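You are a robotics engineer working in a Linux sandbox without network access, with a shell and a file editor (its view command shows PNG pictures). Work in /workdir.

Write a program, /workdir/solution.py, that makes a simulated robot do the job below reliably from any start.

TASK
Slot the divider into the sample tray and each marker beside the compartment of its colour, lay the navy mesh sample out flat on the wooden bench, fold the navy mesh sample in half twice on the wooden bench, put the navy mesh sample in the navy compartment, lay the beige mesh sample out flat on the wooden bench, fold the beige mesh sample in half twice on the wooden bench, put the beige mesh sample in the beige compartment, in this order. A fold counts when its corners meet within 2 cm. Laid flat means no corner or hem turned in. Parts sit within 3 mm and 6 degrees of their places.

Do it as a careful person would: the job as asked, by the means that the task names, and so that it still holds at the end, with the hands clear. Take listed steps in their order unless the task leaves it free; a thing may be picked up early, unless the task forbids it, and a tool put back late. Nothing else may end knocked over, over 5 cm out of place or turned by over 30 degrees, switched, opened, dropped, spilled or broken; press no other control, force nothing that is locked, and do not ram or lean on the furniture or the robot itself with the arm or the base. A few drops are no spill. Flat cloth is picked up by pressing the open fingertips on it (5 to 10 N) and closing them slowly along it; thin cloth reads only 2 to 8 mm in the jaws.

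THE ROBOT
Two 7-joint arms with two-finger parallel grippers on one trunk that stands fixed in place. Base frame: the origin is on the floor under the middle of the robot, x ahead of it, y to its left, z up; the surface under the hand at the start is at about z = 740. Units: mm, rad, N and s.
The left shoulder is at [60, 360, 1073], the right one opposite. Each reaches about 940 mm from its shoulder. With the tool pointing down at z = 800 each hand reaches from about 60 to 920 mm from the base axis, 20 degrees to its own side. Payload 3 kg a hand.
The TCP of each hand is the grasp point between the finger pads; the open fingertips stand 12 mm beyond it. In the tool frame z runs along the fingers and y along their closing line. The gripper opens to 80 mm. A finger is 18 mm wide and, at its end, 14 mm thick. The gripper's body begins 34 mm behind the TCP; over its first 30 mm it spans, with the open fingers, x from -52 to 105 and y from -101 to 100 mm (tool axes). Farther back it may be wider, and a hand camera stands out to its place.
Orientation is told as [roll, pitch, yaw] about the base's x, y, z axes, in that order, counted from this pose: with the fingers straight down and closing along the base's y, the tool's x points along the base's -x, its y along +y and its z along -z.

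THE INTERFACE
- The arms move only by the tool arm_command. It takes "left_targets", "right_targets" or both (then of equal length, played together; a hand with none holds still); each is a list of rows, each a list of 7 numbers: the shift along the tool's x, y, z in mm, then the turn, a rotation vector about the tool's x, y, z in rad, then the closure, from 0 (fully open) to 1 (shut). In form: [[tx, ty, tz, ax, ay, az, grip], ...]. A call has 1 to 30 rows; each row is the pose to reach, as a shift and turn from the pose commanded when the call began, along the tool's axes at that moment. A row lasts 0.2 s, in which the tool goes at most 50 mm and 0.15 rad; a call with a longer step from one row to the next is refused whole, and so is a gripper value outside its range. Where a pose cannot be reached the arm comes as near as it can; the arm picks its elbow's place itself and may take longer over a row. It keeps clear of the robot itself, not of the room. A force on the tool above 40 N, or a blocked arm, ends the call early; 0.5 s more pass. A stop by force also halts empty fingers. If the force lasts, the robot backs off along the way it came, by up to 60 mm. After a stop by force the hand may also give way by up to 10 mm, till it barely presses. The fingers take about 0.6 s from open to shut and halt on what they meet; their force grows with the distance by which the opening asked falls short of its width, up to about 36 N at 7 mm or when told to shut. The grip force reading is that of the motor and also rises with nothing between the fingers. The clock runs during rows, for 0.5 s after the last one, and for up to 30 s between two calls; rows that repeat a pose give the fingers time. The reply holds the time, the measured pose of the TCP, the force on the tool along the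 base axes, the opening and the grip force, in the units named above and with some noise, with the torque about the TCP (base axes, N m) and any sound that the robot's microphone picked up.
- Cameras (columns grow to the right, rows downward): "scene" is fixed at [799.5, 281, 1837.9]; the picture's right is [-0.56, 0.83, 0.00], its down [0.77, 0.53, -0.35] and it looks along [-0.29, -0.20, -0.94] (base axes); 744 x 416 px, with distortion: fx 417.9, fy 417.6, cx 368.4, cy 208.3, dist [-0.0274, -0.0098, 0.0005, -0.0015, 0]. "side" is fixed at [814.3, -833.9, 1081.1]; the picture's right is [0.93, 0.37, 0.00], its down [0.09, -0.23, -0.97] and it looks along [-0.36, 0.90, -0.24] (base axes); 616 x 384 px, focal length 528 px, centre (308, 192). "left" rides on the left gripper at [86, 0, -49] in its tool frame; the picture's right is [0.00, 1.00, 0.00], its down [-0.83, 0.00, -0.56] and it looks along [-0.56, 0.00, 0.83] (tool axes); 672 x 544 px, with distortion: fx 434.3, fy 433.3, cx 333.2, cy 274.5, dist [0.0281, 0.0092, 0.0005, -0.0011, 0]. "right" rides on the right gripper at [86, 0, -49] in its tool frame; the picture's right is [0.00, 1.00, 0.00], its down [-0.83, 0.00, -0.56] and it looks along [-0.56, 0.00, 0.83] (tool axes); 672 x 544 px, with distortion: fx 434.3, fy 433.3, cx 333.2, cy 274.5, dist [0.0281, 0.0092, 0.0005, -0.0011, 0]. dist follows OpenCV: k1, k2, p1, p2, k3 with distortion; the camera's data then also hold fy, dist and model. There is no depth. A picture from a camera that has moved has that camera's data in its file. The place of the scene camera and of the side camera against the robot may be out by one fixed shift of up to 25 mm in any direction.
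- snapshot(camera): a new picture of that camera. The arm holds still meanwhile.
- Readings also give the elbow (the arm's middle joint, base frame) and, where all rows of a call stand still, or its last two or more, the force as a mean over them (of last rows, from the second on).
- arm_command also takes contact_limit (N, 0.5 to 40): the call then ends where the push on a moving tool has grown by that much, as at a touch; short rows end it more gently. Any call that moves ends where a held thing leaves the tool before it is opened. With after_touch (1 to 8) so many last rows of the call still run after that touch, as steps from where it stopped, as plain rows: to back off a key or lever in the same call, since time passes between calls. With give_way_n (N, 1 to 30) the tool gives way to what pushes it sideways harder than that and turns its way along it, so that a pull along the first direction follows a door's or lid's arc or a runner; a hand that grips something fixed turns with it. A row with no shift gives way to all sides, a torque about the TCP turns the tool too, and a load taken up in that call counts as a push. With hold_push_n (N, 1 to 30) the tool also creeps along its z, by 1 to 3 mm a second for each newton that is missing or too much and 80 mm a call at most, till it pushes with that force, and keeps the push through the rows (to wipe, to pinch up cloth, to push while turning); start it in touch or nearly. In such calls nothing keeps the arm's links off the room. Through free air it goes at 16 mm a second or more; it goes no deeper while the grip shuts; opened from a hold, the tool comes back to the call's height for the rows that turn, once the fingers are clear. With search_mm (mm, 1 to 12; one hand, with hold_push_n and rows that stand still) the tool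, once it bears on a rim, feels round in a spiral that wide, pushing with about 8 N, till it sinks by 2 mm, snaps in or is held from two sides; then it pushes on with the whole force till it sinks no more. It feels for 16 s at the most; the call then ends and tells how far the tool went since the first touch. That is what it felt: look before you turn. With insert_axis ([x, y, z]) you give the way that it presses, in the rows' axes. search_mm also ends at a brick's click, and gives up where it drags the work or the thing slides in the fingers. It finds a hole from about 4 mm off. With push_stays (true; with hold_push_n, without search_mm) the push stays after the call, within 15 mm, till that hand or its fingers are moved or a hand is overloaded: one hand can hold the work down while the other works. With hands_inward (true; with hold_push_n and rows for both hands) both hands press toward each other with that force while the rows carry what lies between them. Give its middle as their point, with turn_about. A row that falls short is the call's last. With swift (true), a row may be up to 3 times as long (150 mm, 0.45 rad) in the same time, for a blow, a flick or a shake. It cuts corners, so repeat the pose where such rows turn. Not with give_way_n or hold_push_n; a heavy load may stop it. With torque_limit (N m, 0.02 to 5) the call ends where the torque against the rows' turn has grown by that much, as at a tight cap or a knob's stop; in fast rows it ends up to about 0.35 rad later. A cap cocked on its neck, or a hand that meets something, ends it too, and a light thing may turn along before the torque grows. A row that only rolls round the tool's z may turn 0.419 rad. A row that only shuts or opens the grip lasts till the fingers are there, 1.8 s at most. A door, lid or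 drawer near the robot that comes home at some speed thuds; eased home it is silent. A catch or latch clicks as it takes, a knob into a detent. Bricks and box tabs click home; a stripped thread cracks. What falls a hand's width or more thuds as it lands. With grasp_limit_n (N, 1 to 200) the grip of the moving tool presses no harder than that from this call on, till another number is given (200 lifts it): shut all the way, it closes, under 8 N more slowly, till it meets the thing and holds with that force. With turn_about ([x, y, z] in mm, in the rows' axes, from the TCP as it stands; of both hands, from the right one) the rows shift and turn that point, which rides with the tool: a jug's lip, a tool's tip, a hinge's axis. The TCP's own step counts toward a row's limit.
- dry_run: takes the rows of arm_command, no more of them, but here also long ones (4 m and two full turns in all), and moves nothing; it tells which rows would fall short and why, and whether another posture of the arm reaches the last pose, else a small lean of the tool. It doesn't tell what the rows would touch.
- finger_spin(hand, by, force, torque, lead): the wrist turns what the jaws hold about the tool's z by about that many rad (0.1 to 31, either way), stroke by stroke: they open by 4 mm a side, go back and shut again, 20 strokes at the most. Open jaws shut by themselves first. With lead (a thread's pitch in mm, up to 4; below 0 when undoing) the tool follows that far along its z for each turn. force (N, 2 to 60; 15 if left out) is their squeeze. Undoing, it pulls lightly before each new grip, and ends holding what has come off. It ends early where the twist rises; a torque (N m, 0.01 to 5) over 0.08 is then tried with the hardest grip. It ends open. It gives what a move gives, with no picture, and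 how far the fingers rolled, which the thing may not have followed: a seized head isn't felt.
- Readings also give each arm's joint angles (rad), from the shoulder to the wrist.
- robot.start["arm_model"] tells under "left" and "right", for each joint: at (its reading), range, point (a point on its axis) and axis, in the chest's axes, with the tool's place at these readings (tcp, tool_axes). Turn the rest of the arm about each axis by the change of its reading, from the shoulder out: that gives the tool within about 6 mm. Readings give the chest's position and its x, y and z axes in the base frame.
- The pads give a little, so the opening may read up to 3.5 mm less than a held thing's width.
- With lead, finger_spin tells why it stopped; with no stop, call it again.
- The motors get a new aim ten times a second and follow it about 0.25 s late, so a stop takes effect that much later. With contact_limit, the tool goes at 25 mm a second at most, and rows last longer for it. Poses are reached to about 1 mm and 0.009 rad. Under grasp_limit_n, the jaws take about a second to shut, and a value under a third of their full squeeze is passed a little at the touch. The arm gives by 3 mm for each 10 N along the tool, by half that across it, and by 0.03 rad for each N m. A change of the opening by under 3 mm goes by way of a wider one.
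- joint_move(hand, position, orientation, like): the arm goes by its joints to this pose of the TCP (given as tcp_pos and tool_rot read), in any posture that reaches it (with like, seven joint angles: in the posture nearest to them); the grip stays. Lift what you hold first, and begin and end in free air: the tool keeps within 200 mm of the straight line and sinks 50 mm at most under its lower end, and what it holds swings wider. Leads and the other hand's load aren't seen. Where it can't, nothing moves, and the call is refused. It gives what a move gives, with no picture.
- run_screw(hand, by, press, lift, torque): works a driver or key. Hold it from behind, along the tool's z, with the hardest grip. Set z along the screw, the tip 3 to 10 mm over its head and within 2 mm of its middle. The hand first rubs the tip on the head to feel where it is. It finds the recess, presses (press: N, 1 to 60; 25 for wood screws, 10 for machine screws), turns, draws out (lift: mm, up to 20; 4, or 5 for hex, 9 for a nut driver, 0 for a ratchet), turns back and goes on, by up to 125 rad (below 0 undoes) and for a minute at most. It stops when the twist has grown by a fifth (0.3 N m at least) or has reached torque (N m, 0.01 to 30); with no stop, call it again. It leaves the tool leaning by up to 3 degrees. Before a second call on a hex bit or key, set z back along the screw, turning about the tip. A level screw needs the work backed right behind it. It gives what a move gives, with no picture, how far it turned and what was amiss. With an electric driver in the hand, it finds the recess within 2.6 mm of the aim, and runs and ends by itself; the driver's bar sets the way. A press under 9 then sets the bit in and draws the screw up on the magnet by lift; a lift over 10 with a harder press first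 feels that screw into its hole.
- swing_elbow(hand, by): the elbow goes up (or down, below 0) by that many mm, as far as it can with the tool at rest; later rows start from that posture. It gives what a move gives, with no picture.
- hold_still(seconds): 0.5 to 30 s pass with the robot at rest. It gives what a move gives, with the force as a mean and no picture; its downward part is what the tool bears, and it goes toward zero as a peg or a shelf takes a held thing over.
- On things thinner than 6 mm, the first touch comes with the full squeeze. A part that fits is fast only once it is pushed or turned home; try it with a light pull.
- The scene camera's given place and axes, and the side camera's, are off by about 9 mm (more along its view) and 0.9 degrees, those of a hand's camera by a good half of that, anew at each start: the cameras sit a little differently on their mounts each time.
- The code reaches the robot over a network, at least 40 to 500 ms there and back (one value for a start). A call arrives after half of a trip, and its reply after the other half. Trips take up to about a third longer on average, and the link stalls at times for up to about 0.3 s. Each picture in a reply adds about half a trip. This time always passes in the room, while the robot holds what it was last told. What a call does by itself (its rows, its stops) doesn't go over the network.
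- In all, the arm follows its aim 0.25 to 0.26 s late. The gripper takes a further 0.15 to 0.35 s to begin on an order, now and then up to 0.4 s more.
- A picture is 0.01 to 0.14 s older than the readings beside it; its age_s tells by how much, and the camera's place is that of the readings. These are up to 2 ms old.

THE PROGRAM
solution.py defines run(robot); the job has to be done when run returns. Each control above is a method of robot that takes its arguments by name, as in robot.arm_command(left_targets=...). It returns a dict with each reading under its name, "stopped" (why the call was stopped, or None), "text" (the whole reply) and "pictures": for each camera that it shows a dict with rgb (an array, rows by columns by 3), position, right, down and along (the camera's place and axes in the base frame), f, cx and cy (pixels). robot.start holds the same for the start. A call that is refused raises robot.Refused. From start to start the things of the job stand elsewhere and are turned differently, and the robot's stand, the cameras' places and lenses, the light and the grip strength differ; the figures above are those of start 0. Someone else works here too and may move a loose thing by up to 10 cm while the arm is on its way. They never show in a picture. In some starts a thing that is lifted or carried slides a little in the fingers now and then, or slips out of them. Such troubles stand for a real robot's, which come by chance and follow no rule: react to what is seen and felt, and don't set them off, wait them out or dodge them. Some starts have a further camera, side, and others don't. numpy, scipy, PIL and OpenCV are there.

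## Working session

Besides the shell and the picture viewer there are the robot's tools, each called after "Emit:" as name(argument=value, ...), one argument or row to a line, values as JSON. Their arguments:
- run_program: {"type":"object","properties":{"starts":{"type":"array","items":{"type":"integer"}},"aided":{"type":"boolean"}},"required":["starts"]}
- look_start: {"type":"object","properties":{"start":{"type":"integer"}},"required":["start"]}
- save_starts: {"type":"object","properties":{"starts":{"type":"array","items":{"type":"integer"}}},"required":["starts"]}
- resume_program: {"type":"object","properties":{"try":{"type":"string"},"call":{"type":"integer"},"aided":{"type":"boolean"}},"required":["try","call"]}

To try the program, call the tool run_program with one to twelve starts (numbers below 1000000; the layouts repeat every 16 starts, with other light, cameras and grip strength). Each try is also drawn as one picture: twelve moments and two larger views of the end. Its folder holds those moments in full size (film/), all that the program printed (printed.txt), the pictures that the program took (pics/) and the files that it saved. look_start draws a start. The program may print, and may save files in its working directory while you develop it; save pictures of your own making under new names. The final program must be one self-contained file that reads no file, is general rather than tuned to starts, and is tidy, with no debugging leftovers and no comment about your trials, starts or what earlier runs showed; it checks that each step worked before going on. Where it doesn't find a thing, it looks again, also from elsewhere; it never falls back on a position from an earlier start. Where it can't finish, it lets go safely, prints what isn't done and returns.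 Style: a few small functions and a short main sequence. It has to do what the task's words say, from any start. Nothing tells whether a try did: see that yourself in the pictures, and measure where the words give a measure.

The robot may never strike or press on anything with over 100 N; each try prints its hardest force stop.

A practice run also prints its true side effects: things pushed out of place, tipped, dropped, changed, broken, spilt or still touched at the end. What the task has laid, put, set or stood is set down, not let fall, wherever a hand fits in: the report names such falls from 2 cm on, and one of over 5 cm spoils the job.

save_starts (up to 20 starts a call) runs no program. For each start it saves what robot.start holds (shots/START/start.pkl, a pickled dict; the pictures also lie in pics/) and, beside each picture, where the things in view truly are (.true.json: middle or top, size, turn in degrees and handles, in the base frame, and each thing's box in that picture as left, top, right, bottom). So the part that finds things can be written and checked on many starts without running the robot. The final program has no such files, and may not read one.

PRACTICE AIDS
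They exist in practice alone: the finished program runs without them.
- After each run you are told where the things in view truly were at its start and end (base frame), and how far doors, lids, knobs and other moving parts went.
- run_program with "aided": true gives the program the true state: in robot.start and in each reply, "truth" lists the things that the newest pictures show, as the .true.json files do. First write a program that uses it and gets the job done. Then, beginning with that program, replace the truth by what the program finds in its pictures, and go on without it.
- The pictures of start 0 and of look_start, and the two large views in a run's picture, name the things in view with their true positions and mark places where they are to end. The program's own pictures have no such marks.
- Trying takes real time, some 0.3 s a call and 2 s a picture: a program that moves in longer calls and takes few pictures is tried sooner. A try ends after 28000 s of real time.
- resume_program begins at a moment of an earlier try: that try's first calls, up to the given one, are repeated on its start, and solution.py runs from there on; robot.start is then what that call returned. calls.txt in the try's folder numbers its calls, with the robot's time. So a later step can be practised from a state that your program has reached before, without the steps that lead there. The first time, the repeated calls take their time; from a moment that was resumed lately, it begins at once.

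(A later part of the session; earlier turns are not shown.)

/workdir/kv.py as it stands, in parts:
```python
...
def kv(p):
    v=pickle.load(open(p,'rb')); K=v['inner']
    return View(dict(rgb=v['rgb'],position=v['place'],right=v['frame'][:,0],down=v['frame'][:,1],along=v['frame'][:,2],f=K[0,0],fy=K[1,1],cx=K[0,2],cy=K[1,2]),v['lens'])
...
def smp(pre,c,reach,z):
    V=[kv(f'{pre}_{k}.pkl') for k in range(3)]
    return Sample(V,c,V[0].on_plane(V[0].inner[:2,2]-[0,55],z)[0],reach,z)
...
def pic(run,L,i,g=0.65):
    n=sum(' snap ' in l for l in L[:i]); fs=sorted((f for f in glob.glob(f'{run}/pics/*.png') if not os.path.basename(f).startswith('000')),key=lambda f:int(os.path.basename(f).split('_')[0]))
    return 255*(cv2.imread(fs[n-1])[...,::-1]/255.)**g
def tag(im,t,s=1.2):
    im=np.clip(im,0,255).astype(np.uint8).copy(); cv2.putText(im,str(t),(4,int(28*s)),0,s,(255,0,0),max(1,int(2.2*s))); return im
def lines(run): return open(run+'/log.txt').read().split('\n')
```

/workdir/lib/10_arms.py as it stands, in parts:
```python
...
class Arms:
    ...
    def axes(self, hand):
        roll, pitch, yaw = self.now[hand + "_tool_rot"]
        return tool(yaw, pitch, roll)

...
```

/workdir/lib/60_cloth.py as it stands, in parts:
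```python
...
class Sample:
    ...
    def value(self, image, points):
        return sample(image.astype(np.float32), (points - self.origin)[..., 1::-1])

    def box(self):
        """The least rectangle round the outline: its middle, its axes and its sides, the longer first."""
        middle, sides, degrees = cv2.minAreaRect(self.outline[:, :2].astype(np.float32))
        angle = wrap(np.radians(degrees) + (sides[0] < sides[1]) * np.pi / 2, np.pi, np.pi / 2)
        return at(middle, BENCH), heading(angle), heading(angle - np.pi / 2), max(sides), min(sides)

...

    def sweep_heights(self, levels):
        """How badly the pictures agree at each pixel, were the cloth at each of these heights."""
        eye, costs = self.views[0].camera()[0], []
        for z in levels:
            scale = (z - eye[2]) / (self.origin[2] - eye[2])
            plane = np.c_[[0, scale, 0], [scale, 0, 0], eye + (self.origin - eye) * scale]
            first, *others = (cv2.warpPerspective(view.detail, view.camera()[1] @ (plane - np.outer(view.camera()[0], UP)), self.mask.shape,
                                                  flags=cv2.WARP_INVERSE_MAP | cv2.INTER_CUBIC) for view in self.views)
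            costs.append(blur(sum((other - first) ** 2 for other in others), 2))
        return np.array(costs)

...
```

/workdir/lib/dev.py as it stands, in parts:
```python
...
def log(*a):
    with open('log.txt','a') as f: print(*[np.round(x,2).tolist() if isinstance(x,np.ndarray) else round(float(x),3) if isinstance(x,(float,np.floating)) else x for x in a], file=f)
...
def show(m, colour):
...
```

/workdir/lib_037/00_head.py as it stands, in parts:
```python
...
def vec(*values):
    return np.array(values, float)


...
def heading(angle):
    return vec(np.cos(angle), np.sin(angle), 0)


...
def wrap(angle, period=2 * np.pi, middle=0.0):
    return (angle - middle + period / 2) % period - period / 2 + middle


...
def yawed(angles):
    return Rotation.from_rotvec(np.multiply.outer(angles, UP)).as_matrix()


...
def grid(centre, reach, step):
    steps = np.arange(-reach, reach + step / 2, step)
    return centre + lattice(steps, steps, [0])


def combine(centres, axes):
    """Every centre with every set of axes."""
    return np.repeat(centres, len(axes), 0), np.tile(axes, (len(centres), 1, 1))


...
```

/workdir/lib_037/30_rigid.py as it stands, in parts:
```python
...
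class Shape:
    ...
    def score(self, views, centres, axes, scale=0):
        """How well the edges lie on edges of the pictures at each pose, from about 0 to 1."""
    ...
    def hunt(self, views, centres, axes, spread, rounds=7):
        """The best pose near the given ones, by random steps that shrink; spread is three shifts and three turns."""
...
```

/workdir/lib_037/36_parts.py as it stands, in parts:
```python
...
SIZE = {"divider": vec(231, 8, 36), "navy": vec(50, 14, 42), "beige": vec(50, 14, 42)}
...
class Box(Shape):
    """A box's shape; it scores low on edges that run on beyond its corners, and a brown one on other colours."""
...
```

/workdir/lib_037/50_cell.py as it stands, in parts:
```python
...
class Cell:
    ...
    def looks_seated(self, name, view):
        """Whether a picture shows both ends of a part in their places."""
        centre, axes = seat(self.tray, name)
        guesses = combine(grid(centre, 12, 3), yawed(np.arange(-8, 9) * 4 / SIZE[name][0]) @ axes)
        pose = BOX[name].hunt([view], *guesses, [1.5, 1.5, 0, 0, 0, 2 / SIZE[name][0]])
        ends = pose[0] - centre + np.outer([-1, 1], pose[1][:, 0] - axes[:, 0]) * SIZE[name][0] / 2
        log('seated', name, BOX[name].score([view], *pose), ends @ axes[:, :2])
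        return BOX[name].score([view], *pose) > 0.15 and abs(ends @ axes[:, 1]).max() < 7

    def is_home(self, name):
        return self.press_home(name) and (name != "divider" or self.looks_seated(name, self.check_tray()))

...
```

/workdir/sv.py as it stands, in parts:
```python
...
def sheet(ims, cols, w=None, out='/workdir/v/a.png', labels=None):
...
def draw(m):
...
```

View /workdir/v/a.png

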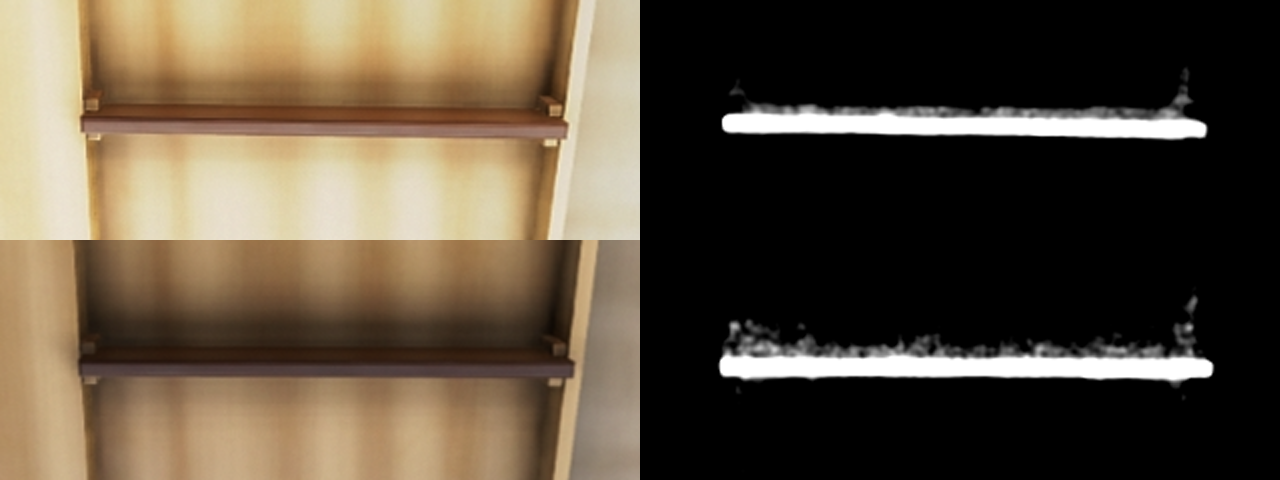

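```bash
cd /workdir; python3 - <<'EOF'
s=open('lib/50_cell.py').read()
old=s[s.index("        guesses = combine(grid(centre, 12, 3), yawed(np.arange(-8, 9) * 4"):s.index("    def is_home")]
new='''        box, guesses = Box(SIZE[name], 19), combine(grid(centre, 12, 3), yawed(np.arange(-8, 9) * 4 / SIZE[name][0]) @ axes)
        pose = box.hunt([view], *guesses, [1.5, 1.5, 0, 0, 0, 2 / SIZE[name][0]])
        ends = pose[0] - centre + np.outer([-1, 1], pose[1][:, 0] - axes[:, 0]) * SIZE[name][0] / 2
        log('seated', name, box.score([view], *pose), ends @ axes[:, :2])
        return box.score([view], *pose) > 0.3 and abs(ends @ axes[:, 1]).max() < 6

'''
open('lib/50_cell.py','w').write(s.replace(old,new))
EOF
for k in 300 301 302 304 306 307 308 309 310 311; do echo "== $k: $(grep -v '^  #' runs/045_start$k/log.txt | sed -n '/^RIGID/,$p' | grep -E '^(RIGID|lay |FLAT|STRIP|STACK|STOWED|pinched|TROUBLE)' | sed -E 's/^lay //; s/ (-?[01])$//; s/pinched \[([^]]*)\].*/(\1)/; s/\.[0-9]+$//' | tr '\n' ' ')"; done
```

```text
== 300: RIGID 433 wide (7.7, 4.3) hem (4.6, 6.3) FLAT navy 701 (4.5, 4.8) STRIP False STACK False hem (4.6, 4.3) FLAT navy 1024 (4.7, 4.7) STRIP False STACK False hem (5.4, 7.2) hem (10.8, 8.5) hem (6.0, 4.6) hem (4.8, 6.2) FLAT navy 1614 (7.3, 4.6) STRIP True (11.2) STACK True (12.3) drag (7.6) wide (8.9, 10.9) wide (6.5, 4.7) wide (7.2, 5.2) drag (0.1) wide (4.7, 8.0) FLAT navy 2907 (10.9, 4.9) STRIP False STACK False hem (10.9, 4.7) hem (5.4, 4.9) hem (4.8, 4.9) hem (4.9, 4.3) FLAT navy 3579 (4.4, 4.3) STRIP False STACK False drag (5.0) hem 
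== 301: RIGID 894 wide (4.7, 5.3) wide (0.0, 2.5) wide (12.2, 4.2) hem (4.5, 4.5) wide (7.0, 8.4) hem (3.8, 4.6) hem (4.8, 4.4) hem (4.3, 4.3) drag (4.4) wide (8.4, 4.6) wide (4.3, 4.7) wide (7.2, 4.2) drag (5.3) drag (4.2) drag (0.2) drag (4.3) wide (0.0, 6.6) drag (2.5) wide (7.2, 2.5) drag (8.5) wide (8.8, 5.3) hem (9.4, 6.6) hem 
== 302: RIGID 950 wide (6.8, 4.0) hem (2.7, 4.7) wide (4.2, 4.4) wide (4.9, 4.2) drag (0.0) wide (3.9, 5.0) hem (4.6, 4.6) hem (4.1, 4.0) hem (4.1, 4.1) FLAT navy 2234 (3.9, 3.1) STRIP False STACK False hem (7.6, 6.2) hem (8.3, 7.8) hem (7.5, 5.3) hem (7.8, 8.1) drag (4.4) wide (7.4, 0.0) drag (0.3) drag (9.1) drag (5.9) wide (4.0, 0.0) wide (3.9, 8.7) wide (4.4, 5.3) 
== 304: RIGID 1153 wide (4.9, 5.2) hem (4.2, 4.5) FLAT navy 1439 (5.5, 4.4) STRIP False STACK False hem (4.6, 4.4) hem (0.2, 5.3) FLAT navy 1919 (4.2, 4.4) STRIP True (8.4) STACK False drag (4.4) wide (5.4, 8.1) wide (0.0, 4.1) wide (12.8, 5.2) wide (4.6, 2.6) drag (4.9) wide (15.9, 4.4) wide (4.3, 7.7) wide (4.5, 0.0) wide (6.5, 4.8) 
== 306: RIGID 945 wide (8.2, 7.8) wide (3.6, 7.2) wide (4.3, 4.4) drag (7.5) wide (4.2, 4.3) wide (3.9, 5.4) FLAT navy 1656 (4.8, 4.6) STRIP True (9.6) STACK True (14.6) STOWED navy 2142 drag (7.3) drag (9.2) drag (0.1) drag (8.7) drag (9.0) drag (0.0) drag (9.5) drag (0.0) drag (8.3) hem (4.9, 4.1) FLAT beige 3446 (4.0, 4.1) STRIP False STACK False hem (7.7, 5.8) hem (10.0, 11.7) hem (8.0, 4.7) 
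== 307: RIGID 615 wide (5.2, 7.4) hem (4.3, 6.1) FLAT navy 949 (4.4, 4.6) STRIP False STACK False hem (4.7, 5.2) hem (5.9, 4.0) FLAT navy 1317 (4.2, 4.4) STRIP True (11.5) STACK True (16.4) STOWED navy 1785 hem hem drag (4.3) hem (4.0, 7.3) hem (4.0, 4.7) FLAT beige 2145 (4.6, 7.0) STRIP True (11.3) STACK False wide (0.0, 9.6) wide (6.3, 8.6) wide (5.1, 9.7) wide (4.9, 8.7) hem (8.5, 12.1) drag (4.8) wide (4.3, 4.8) wide (4.7, 8.0) wide wide wide (6.1, 5.0) hem (5.0, 4.6) drag (7.2) 
== 308: RIGID 528 wide (7.7, 6.9) hem (4.4, 4.6) FLAT navy 860 (4.8, 4.3) STRIP False STACK False hem (4.6, 6.6) hem (4.4, 4.4) hem (4.5, 5.2) hem (4.6, 4.5) hem (4.4, 4.4) hem (4.6, 4.6) hem (4.7, 4.3) hem (4.3, 4.2) FLAT navy 2057 (4.4, 4.4) STRIP True (12.0) STACK True (19.6) STOWED navy 2509 drag (4.8) wide (4.7, 4.6) wide (4.6, 6.4) wide (6.3, 8.1) drag (4.4) wide (5.9, 4.8) wide (4.5, 4.2) hem (4.2, 6.5) wide wide (5.8, 0.0) wide (6.0, 12.1) drag (4.3) 
== 309: RIGID 479 wide (6.9, 8.6) hem (5.1, 4.4) FLAT navy 839 (5.7, 4.6) STRIP False STACK False hem (8.3, 7.5) hem (7.0, 5.0) hem (7.3, 10.9) hem (9.2, 4.8) hem (8.7, 10.4) drag (4.9) drag (4.7) hem (4.2, 4.5) wide (4.7, 0.0) wide (4.3, 3.6) wide (4.4, 7.3) wide (8.4, 0.2) wide (10.4, 9.0) drag (5.3) wide (4.1, 4.4) wide (7.4, 4.3) hem (8.3, 4.8) hem (8.1, 4.1) hem (4.3, 4.8) FLAT navy 3441 (4.7, 4.8) STRIP True (8.5) STACK True (13.5) 
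== 310: RIGID 734 wide (4.8, 4.2) hem (0.0, 5.4) hem (0.4, 4.1) wide (7.6, 4.6) wide (9.8, 4.0) drag (8.2) hem (4.0, 4.2) FLAT navy 1607 (4.0, 4.2) STRIP False STACK False hem (5.3, 3.9) hem (3.9, 6.6) FLAT navy 2100 (4.4, 4.8) STRIP False STACK False FLAT navy 2295 (4.0, 4.3) STRIP False STACK False FLAT navy 2499 (4.6, 4.7) STRIP True (8.4) STACK True (14.6) STOWED navy 2963 hem (5.1, 8.8) hem (4.2, 4.5) wide (4.3, 5.1) wide (5.0, 4.0) wide (0.0, 4.5) wide (0.1, 4.6) wide (0.0, 3.0) wide (12.1, 12.5) 
== 311: RIGID 1036 wide (7.0, 5.1) hem (9.9, 4.5) hem (7.4, 4.1) wide (6.1, 2.3) wide (7.3, 6.4) drag (0.3) wide (5.4, 8.5) hem (4.0, 4.4) hem (4.3, 4.4) FLAT navy 2181 (4.6, 5.5) STRIP False STACK False hem (6.8, 4.5) hem (8.3, 8.0) hem (5.9, 6.9) hem (4.4, 9.4) hem (5.1, 7.9) drag (4.5) hem (10.2, 6.7) hem (8.5, 10.5) drag (8.3) drag (5.5) wide (10.1, 12.0) drag (5.7) wide 
```

```bash
cd /workdir; cat ms.py; for k in 306 307 308 310; do grep -v "^  #" runs/045_start$k/log.txt | sed -n '/^STOWED navy/,$p' | grep -E "^(see|lay|drag|zone)" | sed 's/\.0\b//g' | cut -c1-100 | head -24; echo; done; grep -h "^zone" runs/045*/log.txt
```

```text
import sys,cv2,numpy as np
# ms.py RUN cols width  start:n,n,n ...
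run,cols,w=sys.argv[1],int(sys.argv[2]),int(sys.argv[3]); ims=[]
for a in sys.argv[4:]:
    s,ns=a.split(':')
    for n in ns.split(','):
        for k in (range(int(n.split('-')[0]),int(n.split('-')[-1])+1)):
            im=cv2.imread(f'/workdir/runs/{run}_start{s}/s{k:02d}.jpg')
            if im is None: continue
            im=cv2.resize(im[70:-130,50:-50],(w,w*460//560),interpolation=cv2.INTER_AREA); cv2.putText(im,f'{s}:{k}',(2,14),0,0.5,(0,0,255),2); ims.append(im)
ims+=[ims[0]*0]*(-len(ims)%cols)
cv2.imwrite('/workdir/v/a.png',np.vstack([np.hstack(ims[i:i+cols]) for i in range(0,len(ims),cols)]))
see s13 beige 53198 True [720, 320] 260 256 43.6 [120] 
lay drag 0
drag left False [698.12, 329, 743] [402.37, -74.58, 768]
see s14 beige 34136 True [447, -0] 229 206 101 [56, 120, 102] 
lay drag 0
drag right False [528.1, -19.4, 766.35] [469.76, 221.03, 768]
see s15 beige 46050 True [445, 117] 315 180 74.4 [120, 120] 
lay drag 0
drag left False [443.2, 103.5, 743] [469.76, 221.03, 768]
see s16 beige 47484 True [447, 113] 311 190 73.6 [120, 120, 120] 
lay drag 0
drag left False [429.02, 99.5, 743] [469.76, -118.97, 768]
see s17 beige 34940 True [503, -27] 212 186 78.4 [120, 120] 
lay drag 0
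drag right False [484.07, -27.44, 743] [469.76, -118.97, 768]
see s18 beige 32796 True [486, -52] 220 187 171.1 [] 
lay drag 0
drag right False [449.15, -9.13, 747.25] [469.76, -118.97, 768]
see s19 beige 32058 True [479, -46] 219 182 174.2 [96] 
lay drag 0
drag right False [481.6, -37.78, 743] [469.76, 221.03, 768]
see s20 beige 33561 True [459, 147] 230 203 91.9 [60] 
lay drag 0
drag left False [480.58, 106.31, 748.32] [469.76, -118.97, 768]

see s14 beige 60696 True [705, 217] 344 242 112.5 [120, 52, 120] 
lay hem -1
see s15 beige 60971 True [706, 219] 344 243 113.3 [120, 56, 120] 
lay hem -1
see s16 beige 60944 True [706, 219] 344 243 113.3 [120, 56, 120] 
lay drag 0
drag left True [668, 102.35, 744.93] [407.45, -220.29, 768]
see s17 beige 83403 True [507, -104] 364 298 96.9 [80, 52, 120, 120] 
lay hem -1
see s18 beige 82976 True [500, -103] 360 300 98.8 [120, 120, 120] 
lay hem -1
see s19 beige 111266 True [460, -87] 379 303 92.4 [120, 120, 120, 120] FLAT
see s23 beige 41774 True [441, -89] 269 234 84.8 [80, 120] 
lay wide 0
see s24 beige 41834 True [441, -88] 271 236 85.1 [120, 92, 76] 
lay wide 0
see s25 beige 52809 True [570, -87] 339 212 59.4 [120, 52] 
lay wide 0
see s26 beige 73933 True [577, -107] 384 271 116.7 [120, 72, 120] 
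lay wide 0
see s27 beige 66770 True [525, -106] 400 239 94 [67, 66, 50, 120] 
lay hem 1
see s28 beige 65950 True [552, -111] 386 240 103.2 [44, 48, 120] 
lay drag 0

see s20 beige 62021 True [756, 367] 349 243 102.4 [120, 120] 
lay drag 0
drag left True [717.93, 222.22, 742.59] [458.39, -75.53, 768]
see s21 beige 94245 True [574, 61] 373 302 95.5 [87, 120, 120] 
lay wide 0
see s22 beige 62281 True [582, 66] 482 222 91.8 [84, 62] 
lay wide 0
see s23 beige 43346 True [621, 54] 401 173 109.9 [44, 98, 52] 
lay wide 0
see s24 beige 41566 True [612, 36] 370 164 101.2 [92] 
lay drag 0
drag left False [564.16, 8.34, 745.24] [519.92, 228.49, 768]
see s25 beige 58666 True [567, 65] 338 261 136.5 [56, 58] 
lay wide 0
see s26 beige 59939 True [650, 24] 387 279 54.6 [108] 
lay wide 0
see s27 beige 51922 True [611, 91] 363 241 68.8 [57, 68, 105] 
lay hem -1
see s28 beige 65744 True [691, 60] 378 307 125.6 [120, 104] 
lay wide 0
see s29 beige 64719 True [685, 56] 386 299 124.3 [120, 103] 
lay wide 0
see s30 beige 63990 True [686, 53] 390 294 123.4 [120, 72] 
lay wide 0

see s24 beige 59762 True [733, 171] 336 244 99.1 [120, 60, 120] 
lay hem -1
see s25 beige 60122 True [731, 170] 339 247 99.6 [120, 60, 116] 
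lay hem -1
see s26 beige 69292 False [619, -107] 372 247 103.8 [120] 
see s27 beige 89113 True [645, -101] 371 300 104.2 [120, 120] 
lay wide 0
see s28 beige 65988 True [513, -176] 480 251 90.2 [101] 
lay wide 0
see s29 beige 50309 True [504, -125] 376 240 83.9 [64, 96] 
lay wide 0
see s30 beige 50738 True [506, -126] 381 240 83.3 [68, 100] 
lay wide 0
see s31 beige 50384 True [529, -120] 380 236 72.3 [63, 104] 
lay wide 0
see s32 beige 50593 True [531, -120] 380 238 71.6 [65, 104] 
lay wide 0

zone 364.725 52.453 0.0
zone 314.843 8.978 0.0
zone 312.946 36.659 0.0
zone 313.683 6.436 0.0
zone 312.605 119.819 0.041
zone 262.756 51.033 0.152
zone 262.822 -87.411 0.23
zone 312.917 58.486 0.0
zone 264.939 60.907 0.165
zone 262.776 -147.163 0.311
zone 313.607 32.731 0.0
```

```bash
cd /workdir; python3 ms.py 045 6 300 306:13-16 307:14,17,18 308:20-24 310:24,27,28 306:21-23 301:1-12
```

```text
(no output)
```

View /workdir/v/a.png

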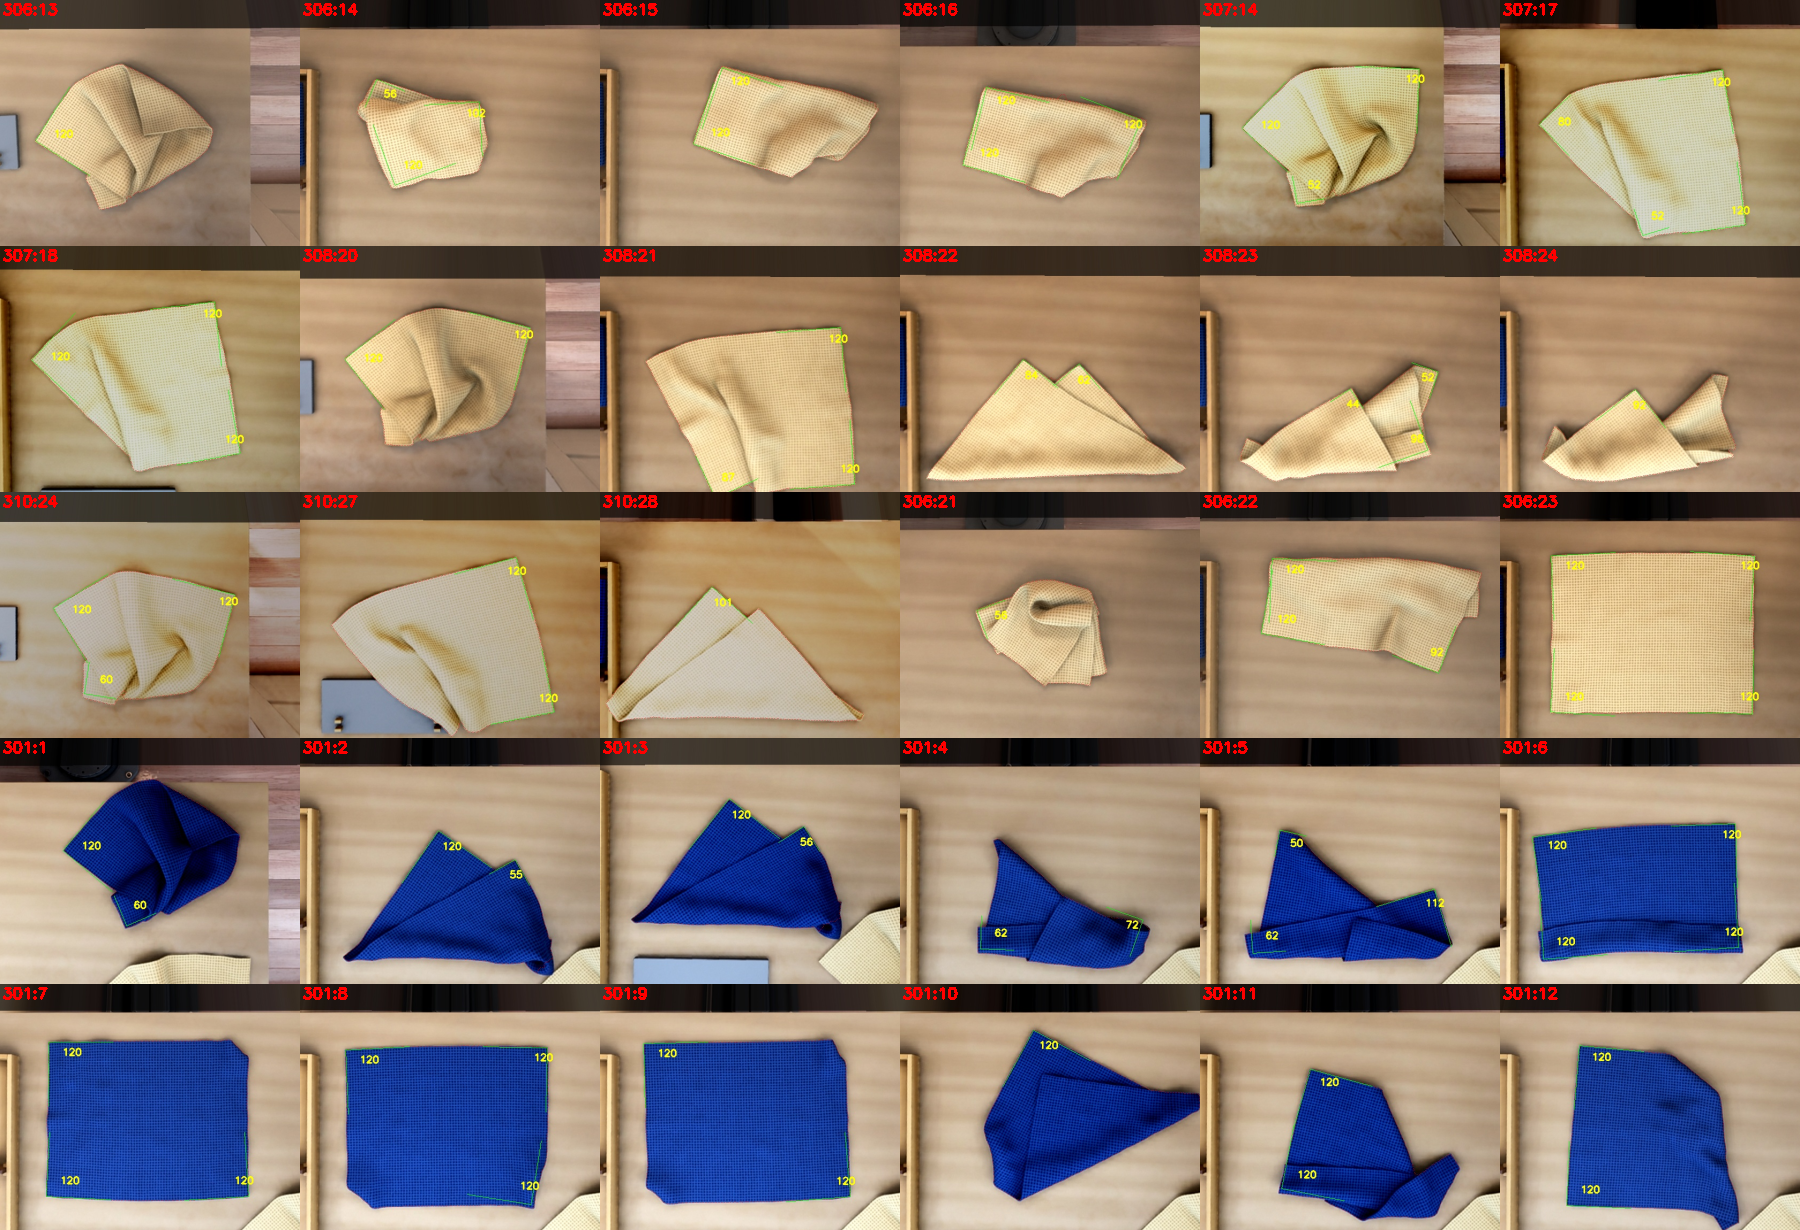

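```bash
cd /workdir; grep -H "^below" runs/045*/log.txt | sed 's/runs\/045_start//; s/\/log.txt//' | paste - - | cut -c1-120; sed -n '/^STOWED navy/,$p' runs/045_start307/log.txt | sed -n 1,30p | cut -c1-200; cat > t19.py <<'EOF'
exec(open('/workdir/kv.py').read())
ims=[]
for k in (300,310):
    run=f'runs/045_start{k}'; L=lines(run)
    for i,l in enumerate(L):
        if l.startswith('below') and l.endswith('[]'): ims.append(tag(pic(run,L,i,1),f'{k} {l[6:11]}'))
sheet(ims,3,500)
EOF
python3 t19.py
```

```text
300:below left [[-4.0, 6.0]]	300:below right []
300:below left [[-11.0, 3.0]]	300:below right [[-21.0, -3.0]]
300:below left [[-11.0, 11.0]]	300:below right [[-6.0, -9.0]]
300:below left [[-12.0, -3.0]]	300:below right [[-10.0, -5.0]]
300:below left []	300:below right [[-3.0, -6.0]]
302:below left [[-9.0, 8.0]]	302:below right [[-3.0, 3.0]]
303:below left [[2.0, 9.0]]	303:below right [[-6.0, -15.0]]
303:below left [[-6.0, -1.0]]	303:below right [[-4.0, -9.0]]
304:below left [[-9.0, 5.0]]	304:below right [[-5.0, -19.0]]
304:below left [[-8.0, 5.0]]	304:below right [[-3.0, -2.0]]
306:below left [[-16.0, 5.0]]	306:below right [[-8.0, -1.0]]
306:below left [[-15.0, 3.0]]	306:below right [[-11.0, -3.0]]
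307:below left [[-1.0, 9.0]]	307:below right [[-3.0, -8.0]]
307:below left [[-7.0, 6.0]]	307:below right [[5.0, -11.0]]
307:below left [[10.0, 23.0]]	307:below right [[-30.0, -7.0]]
308:below left [[-12.0, 2.0]]	308:below right [[-13.0, -2.0]]
308:below left [[-10.0, 10.0]]	308:below right [[-6.0, -4.0]]
309:below left [[-15.0, 0.0]]	309:below right [[11.0, -18.0]]
309:below left [[-9.0, 11.0]]	309:below right [[-4.0, -7.0]]
310:below left [[-10.0, -2.0]]	310:below right [[4.0, -19.0]]
310:below left []	310:below right [[6.0, -15.0]]
310:below left [[-12.0, 9.0]]	310:below right []
310:below left [[-12.0, -5.0]]	310:below right [[11.0, -22.0]]
311:below left [[1.0, -8.0]]	311:below right [[30.0, -12.0]]
STOWED navy 1785.337
  #529 arm_c 1s t=949  r [367.5, -545.9, 919.4] f[0.2, -0.3, -0.4] w78.3
  #530 joint 3s t=952  r [400.1, -689.7, 1120.4] f[-0.3, 0.1, 0.3] w78.3
  #531 joint 4s t=955  l [694.4, 232.5, 1152.4] f[-0.4, 0.0, -0.8] w77.7
  #532 hold_ 1s t=956 
  #533 snap left
  #534 arm_c 2s t=958  l [665.0, 217.4, 1152.7] f[-0.1, 0.7, 0.1] w77.7
  #535 snap left
  #536 arm_c 2s t=960  l [671.5, 317.4, 1153.5] f[0.0, 0.5, -0.7] w77.7
  #537 snap left
see s14 beige 60696 True [705.0, 217.0] 344 242 112.5 [120, 52, 120] 
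lay hem -1
  #538 joint 4s t=965  l [382.3, 352.6, 1119.7] f[-0.2, 1.0, 0.3] w77.7
  #539 joint 3s t=967  l [628.8, 365.5, 959.3] f[-0.3, -0.2, -0.7] w77.7
  #540 joint 2s t=969  l [674.3, 213.7, 1152.8] f[-0.2, -0.2, -0.2] w77.7
  #541 hold_ 1s t=971 
  #542 snap left
  #543 arm_c 2s t=972  l [644.9, 198.2, 1154.1] f[-0.2, 0.4, 0.7] w77.7
  #544 snap left
  #545 arm_c 2s t=974  l [647.9, 298.7, 1153.1] f[0.4, -0.2, 1.1] w77.7
  #546 snap left
see s15 beige 60971 True [706.0, 219.0] 344 243 113.3 [120, 56, 120] 
lay hem -1
  #547 joint 4s t=978  l [382.8, 352.9, 1120.0] f[0.6, -0.3, 1.0] w77.7
  #548 joint 3s t=981  l [629.1, 364.1, 960.2] f[-0.1, -0.5, 0.0] w77.7
  #549 joint 2s t=983  l [675.1, 213.2, 1153.3] f[-0.5, -0.1, -0.6] w77.7
  #550 hold_ 1s t=984 
  #551 snap left
  #552 arm_c 2s t=986  l [646.1, 198.6, 1151.4] f[-0.2, 0.0, -0.1] w77.7
  #553 snap left
```

View /workdir/v/a.png

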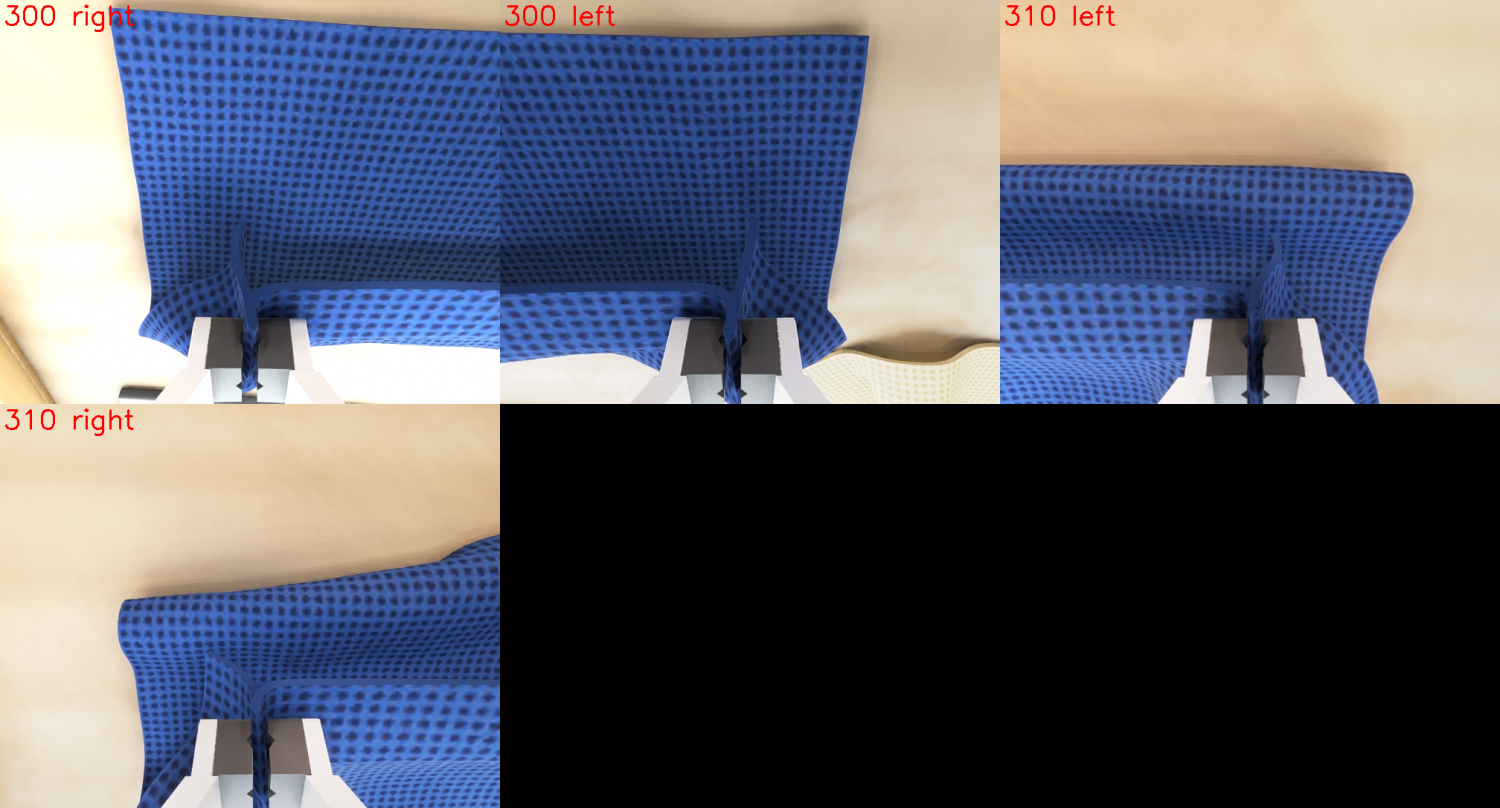

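```bash
cd /workdir
python3 - <<'EOF'
s=open('/workdir/lib/60_cloth.py').read()
new='''    def threads(self):
        """Follows threads from all over the cloth for as far as they show, in steps of 4 mm.

        Returns the places and directions along each, and how many steps of it show.
        """
        field = np.dstack([np.cos(4 * self.twist), np.sin(4 * self.twist), self.weave * self.mask])
        points = grid(self.middle, 270, 7)
        points = np.tile(points[self.value(field, points)[:, 2] > 2], (4, 1))
        angles, places, steps = [np.repeat(np.arange(4) * np.pi / 2, len(points) // 4)], [points], 0
        showing = np.ones(len(points), bool)
        for step in range(96):
            cos, sin, weave = self.value(field, places[-1]).T
            angles.append(wrap(np.arctan2(sin, cos) / 4, np.pi / 2, angles[-1]))
            showing &= (weave > 1.6) & (abs(angles[-1] - angles[max(1, step - 3)]) < 0.22)
            places.append(places[-1] + 4 * heading(angles[-1]))
            steps = steps + showing
        return np.array(places), np.array(angles[1:]), steps

    def sweep_heights'''
s=s.replace("    def sweep_heights",new,1)
open('/workdir/lib/60_cloth.py','w').write(s)
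s=open('/workdir/lib/00_head.py').read()
s=s.replace("    return vec(np.cos(angle), np.sin(angle), 0)","    return np.stack([np.cos(angle), np.sin(angle), np.zeros_like(angle)], -1)")
open('/workdir/lib/00_head.py','w').write(s)
EOF
cat > t20.py <<'EOF'
exec(open('/workdir/kv.py').read())
import time
run=sys.argv[1]; ims=[]
for a in sys.argv[2:]:
    k,ns=a.split(':'); L=lines(f'runs/{run}_start{k}')
    for n in ns.split(','):
      for j in range(int(n.split('-')[0]),int(n.split('-')[-1])+1):
        l=[x for x in L if x.startswith('see s%02d'%j)]
        if not l: continue
        m=smp(f'runs/{run}_start{k}/s{j:02d}',l[0].split()[2],330,743); t=time.time()
        P_,A,S=m.threads(); im=draw(m)
        for i in np.argsort(-S)[:40:4]:
            pts=(P_[:S[i],i]-m.origin)[:,1::-1].astype(np.int32); cv2.polylines(im,[pts],False,(255,0,255) if S[i]*4>310 else (0,255,255),1)
        ims.append(tag(im[70:-130,50:-50],f'{k}:{j} {S.max()*4}'))
print(time.time()-t)
sheet(ims,6,310)
EOF
python3 t20.py 045 301:1-5,10-13 306:13,15,22 307:14,17,25-27 308:20-23,25-28 310:27-29 302:2-3
```

```text
0.16494107246398926
```

View /workdir/v/a.png

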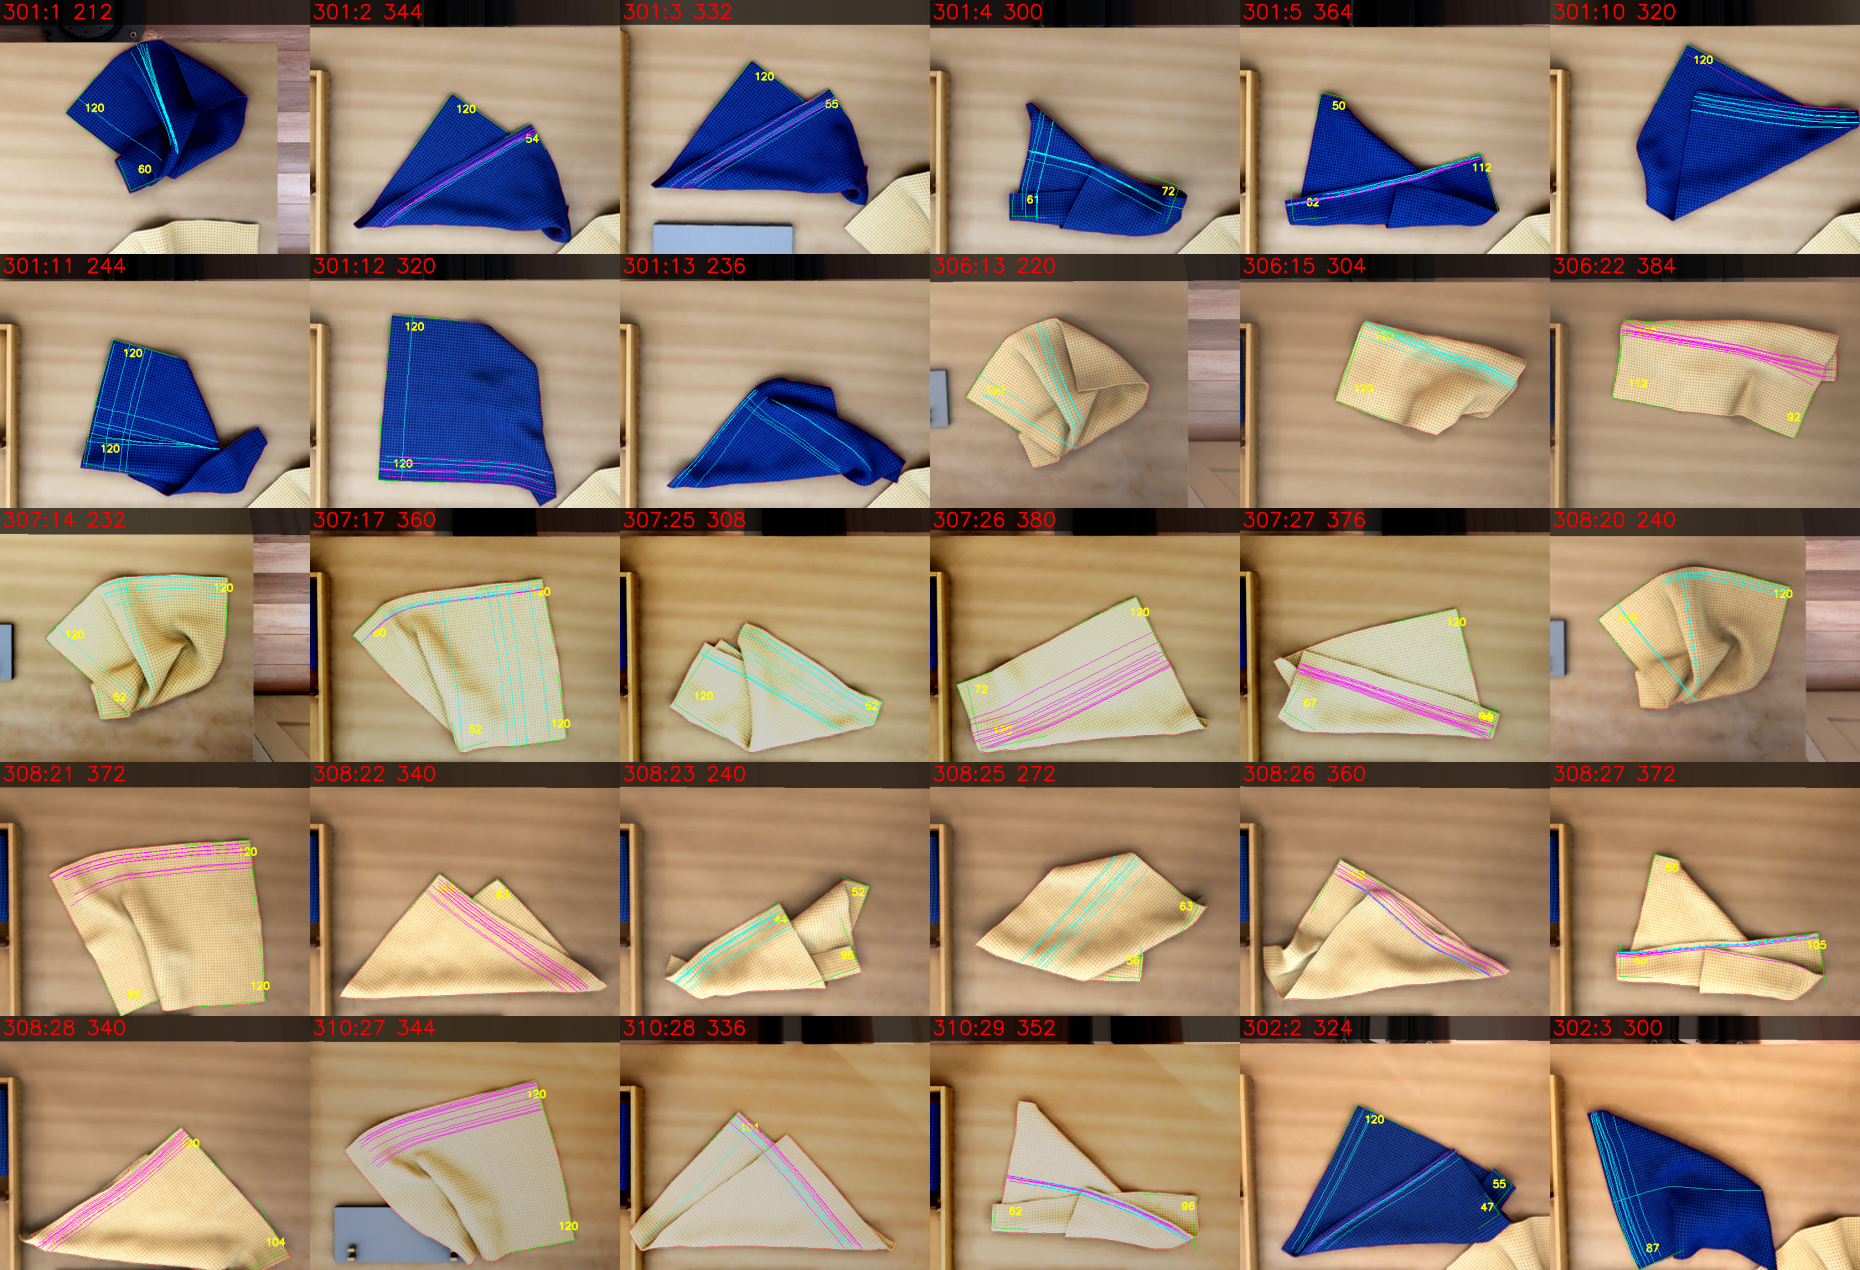

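```bash
cd /workdir; for k in 300 304 306 307 308 309 310; do echo "== $k $(head -1 runs/045_start$k/log.txt)"; grep -v "^  #" runs/045_start$k/log.txt | grep -E -A7 "^STRIP True" | grep -E "^(pinched|inspect|fold2|stowed)" | sed 's/\.0\b//g'; grep -v "^  #" runs/045_start$k/log.txt | grep -E -A9 "^STACK True" | grep -E "^(pinched|inspect|fold2|stowed)" | sed 's/\.0\b//g; s/^/   S /'; done; cat t16.py t17.py ci.py
```

```text
== 300 P (55, 14, 78, 12) 0
pinched [11.2] [[584, 226, 758]] 9 2
inspect 4 s16 beyond [5, 23] exp [4, 14] hump 6 z 15 15
fold2 [-0.3, -8.51]
   S pinched [12.3] [[585, -31, 763]] 12 4
   S inspect 4 s18 beyond [1, 1] exp [-4, 29] hump 30 z 44 16
   S stowed [83.26, 110.19] [22.83, 34.06, 50.09] None
== 304 P (55, 14, 78, 12) 0
pinched [8.4] [[540, 306, 758]] 9 2
inspect 4 s11 beyond [10, 26] exp [8, 12] hump 7 z 13 12
fold2 [-1.62, -14.02]
== 306 P (60, 14, 78, 14) 0
pinched [9.6] [[485, 235, 758]] 9 2
inspect 4 s10 beyond [-0, 18] exp [-4, 12] hump 3 z 17 15
fold2 [-3.69, -5.55]
   S pinched [14.6] [[484, -6, 763]] 14 4
   S inspect 4 s12 beyond [4, 0] exp [6, 2] hump 5 z 10 15
   S stowed [84.48, 108.82] [20.48, 27.72, 42.57] [2.11, 1.22]
== 307 P (48, 22, 78, 10) 0
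pinched [11.5] [[497, 85, 758]] 9 2
inspect 4 s11 beyond [0, 21] exp [-4, 18] hump 4 z 16 13
fold2 [-4.38, -3.47]
pinched [11.3] [[496, 92, 758]] 9 2
inspect 4 s22 beyond [45, 10] exp [44, 14] hump 28 z 11 11
fold2 None
   S pinched [16.4] [[486, -143, 763]] 10 4
   S inspect 4 s13 beyond [-0, 15] exp [5, 26] hump 8 z 15 21
   S stowed [87.81, 115.19] [24.73, 32.46, 42.34] [4.79, 10.62]
== 308 P (55, 14, 78, 12) 14
pinched [12] [[544, 241, 758]] 9 2
inspect 4 s17 beyond [0, 23] exp [-4, 18] hump 9 z 21 14
fold2 [-4.01, -4.73]
   S pinched [19.6] [[526, 2, 763]] 12 4
   S inspect 4 s19 beyond [-7, 14] exp [-4, 25] hump 10 z 20 15
   S stowed [84.58, 115.32] [21.76, 30.39, 44.04] [3.26, 10.75]
== 309 P (42, 14, 74, 10) 0
pinched [8.5] [[495, 238, 758]] 9 2
inspect 4 s29 beyond [5, 12] exp [3, -0] hump 1 z 12 12
fold2 [-1.83, -12.12]
   S pinched [13.5] [[475, -10, 764]] 10 4
== 310 P (60, 14, 78, 14) 0
pinched [8.4] [[492, 22, 758]] 9 2
inspect 4 s21 beyond [3, 21] exp [-1, 12] hump 3 z 15 15
fold2 [-3.49, -9.07]
   S pinched [14.6] [[498, -222, 763]] 14 4
   S inspect 4 s23 beyond [4, 15] exp [3, 28] hump 8 z 18 16
   S stowed [78.9, 112.3] [21.6, 29.03, 43.53] [-0.49, 12.7]
exec(open('kv.py').read()); import sys
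ims=[]
for r in sorted(glob.glob(f'runs/{sys.argv[1]}_*')):
    L=lines(r); last=None
    for l in L:
        if l.startswith('inspect 4'): last=l
        if l.startswith('oblique') and last:
            n=re.search(r's\d\d',last).group(); b=re.search(r'beyond (\[.*?\])',last).group(1).replace('.0','').replace(' ','')
            ims.append(tag(cv2.resize(gam(kv(f'{r}/{n}_0.pkl'))[70:430,150:570],(420,360)),r[-3:]+n+b,0.9))
            ims.append(cv2.resize(gam(kv(f'{r}/ob{int(l.split()[1]):02d}.pkl'))[60:470,30:510],(420,360)))
sheet(ims,8,w=245); print(len(ims))
exec(open('kv.py').read()); import sys
ims=[]
for r in sorted(glob.glob(f'runs/{sys.argv[1]}_*')):
    L=lines(r); col='navy'
    for l in L:
        if l.startswith('FLAT'): col=l.split()[1]
        if re.match(sys.argv[2],l):
            n=re.search(r's\d\d',l).group(); z=746 if 'stowed' in ''.join(L[L.index(l)+1:L.index(l)+2]) else 740
            k=int(l.split()[1]); m=smp(f'{r}/{n}',col,110,z+3.6*k)
            b=re.search(r'beyond (\[.*?\])',l).group(1).replace('.0','').replace(' ','')
            ims.append(tag(cv2.resize(hm(m,z-2,30)[60:190,45:175],(390,390),interpolation=cv2.INTER_NEAREST),r[-3:]+n+b,1))
sheet(ims,7,w=270); print(len(ims))
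# ci.py RUN regex cols w : raw close-ups of inspect scans
exec(open('kv.py').read()); import sys
ims=[]
for r in sorted(glob.glob(f'runs/{sys.argv[1]}_*')):
    for l in lines(r):
        if re.match(sys.argv[2],l):
            n=re.search(r's\d\d',l).group(); v=kv(f'{r}/{n}_0.pkl')
            b=re.search(r'beyond (\[.*?\])',l).group(1).replace('.0','').replace(' ','')
            ims.append(tag(cv2.resize(gam(v)[90:370,170:500],(330,280)),r[-3:]+n+b,0.8))
sheet(ims,int(sys.argv[3]),w=int(sys.argv[4])); print(len(ims))
```

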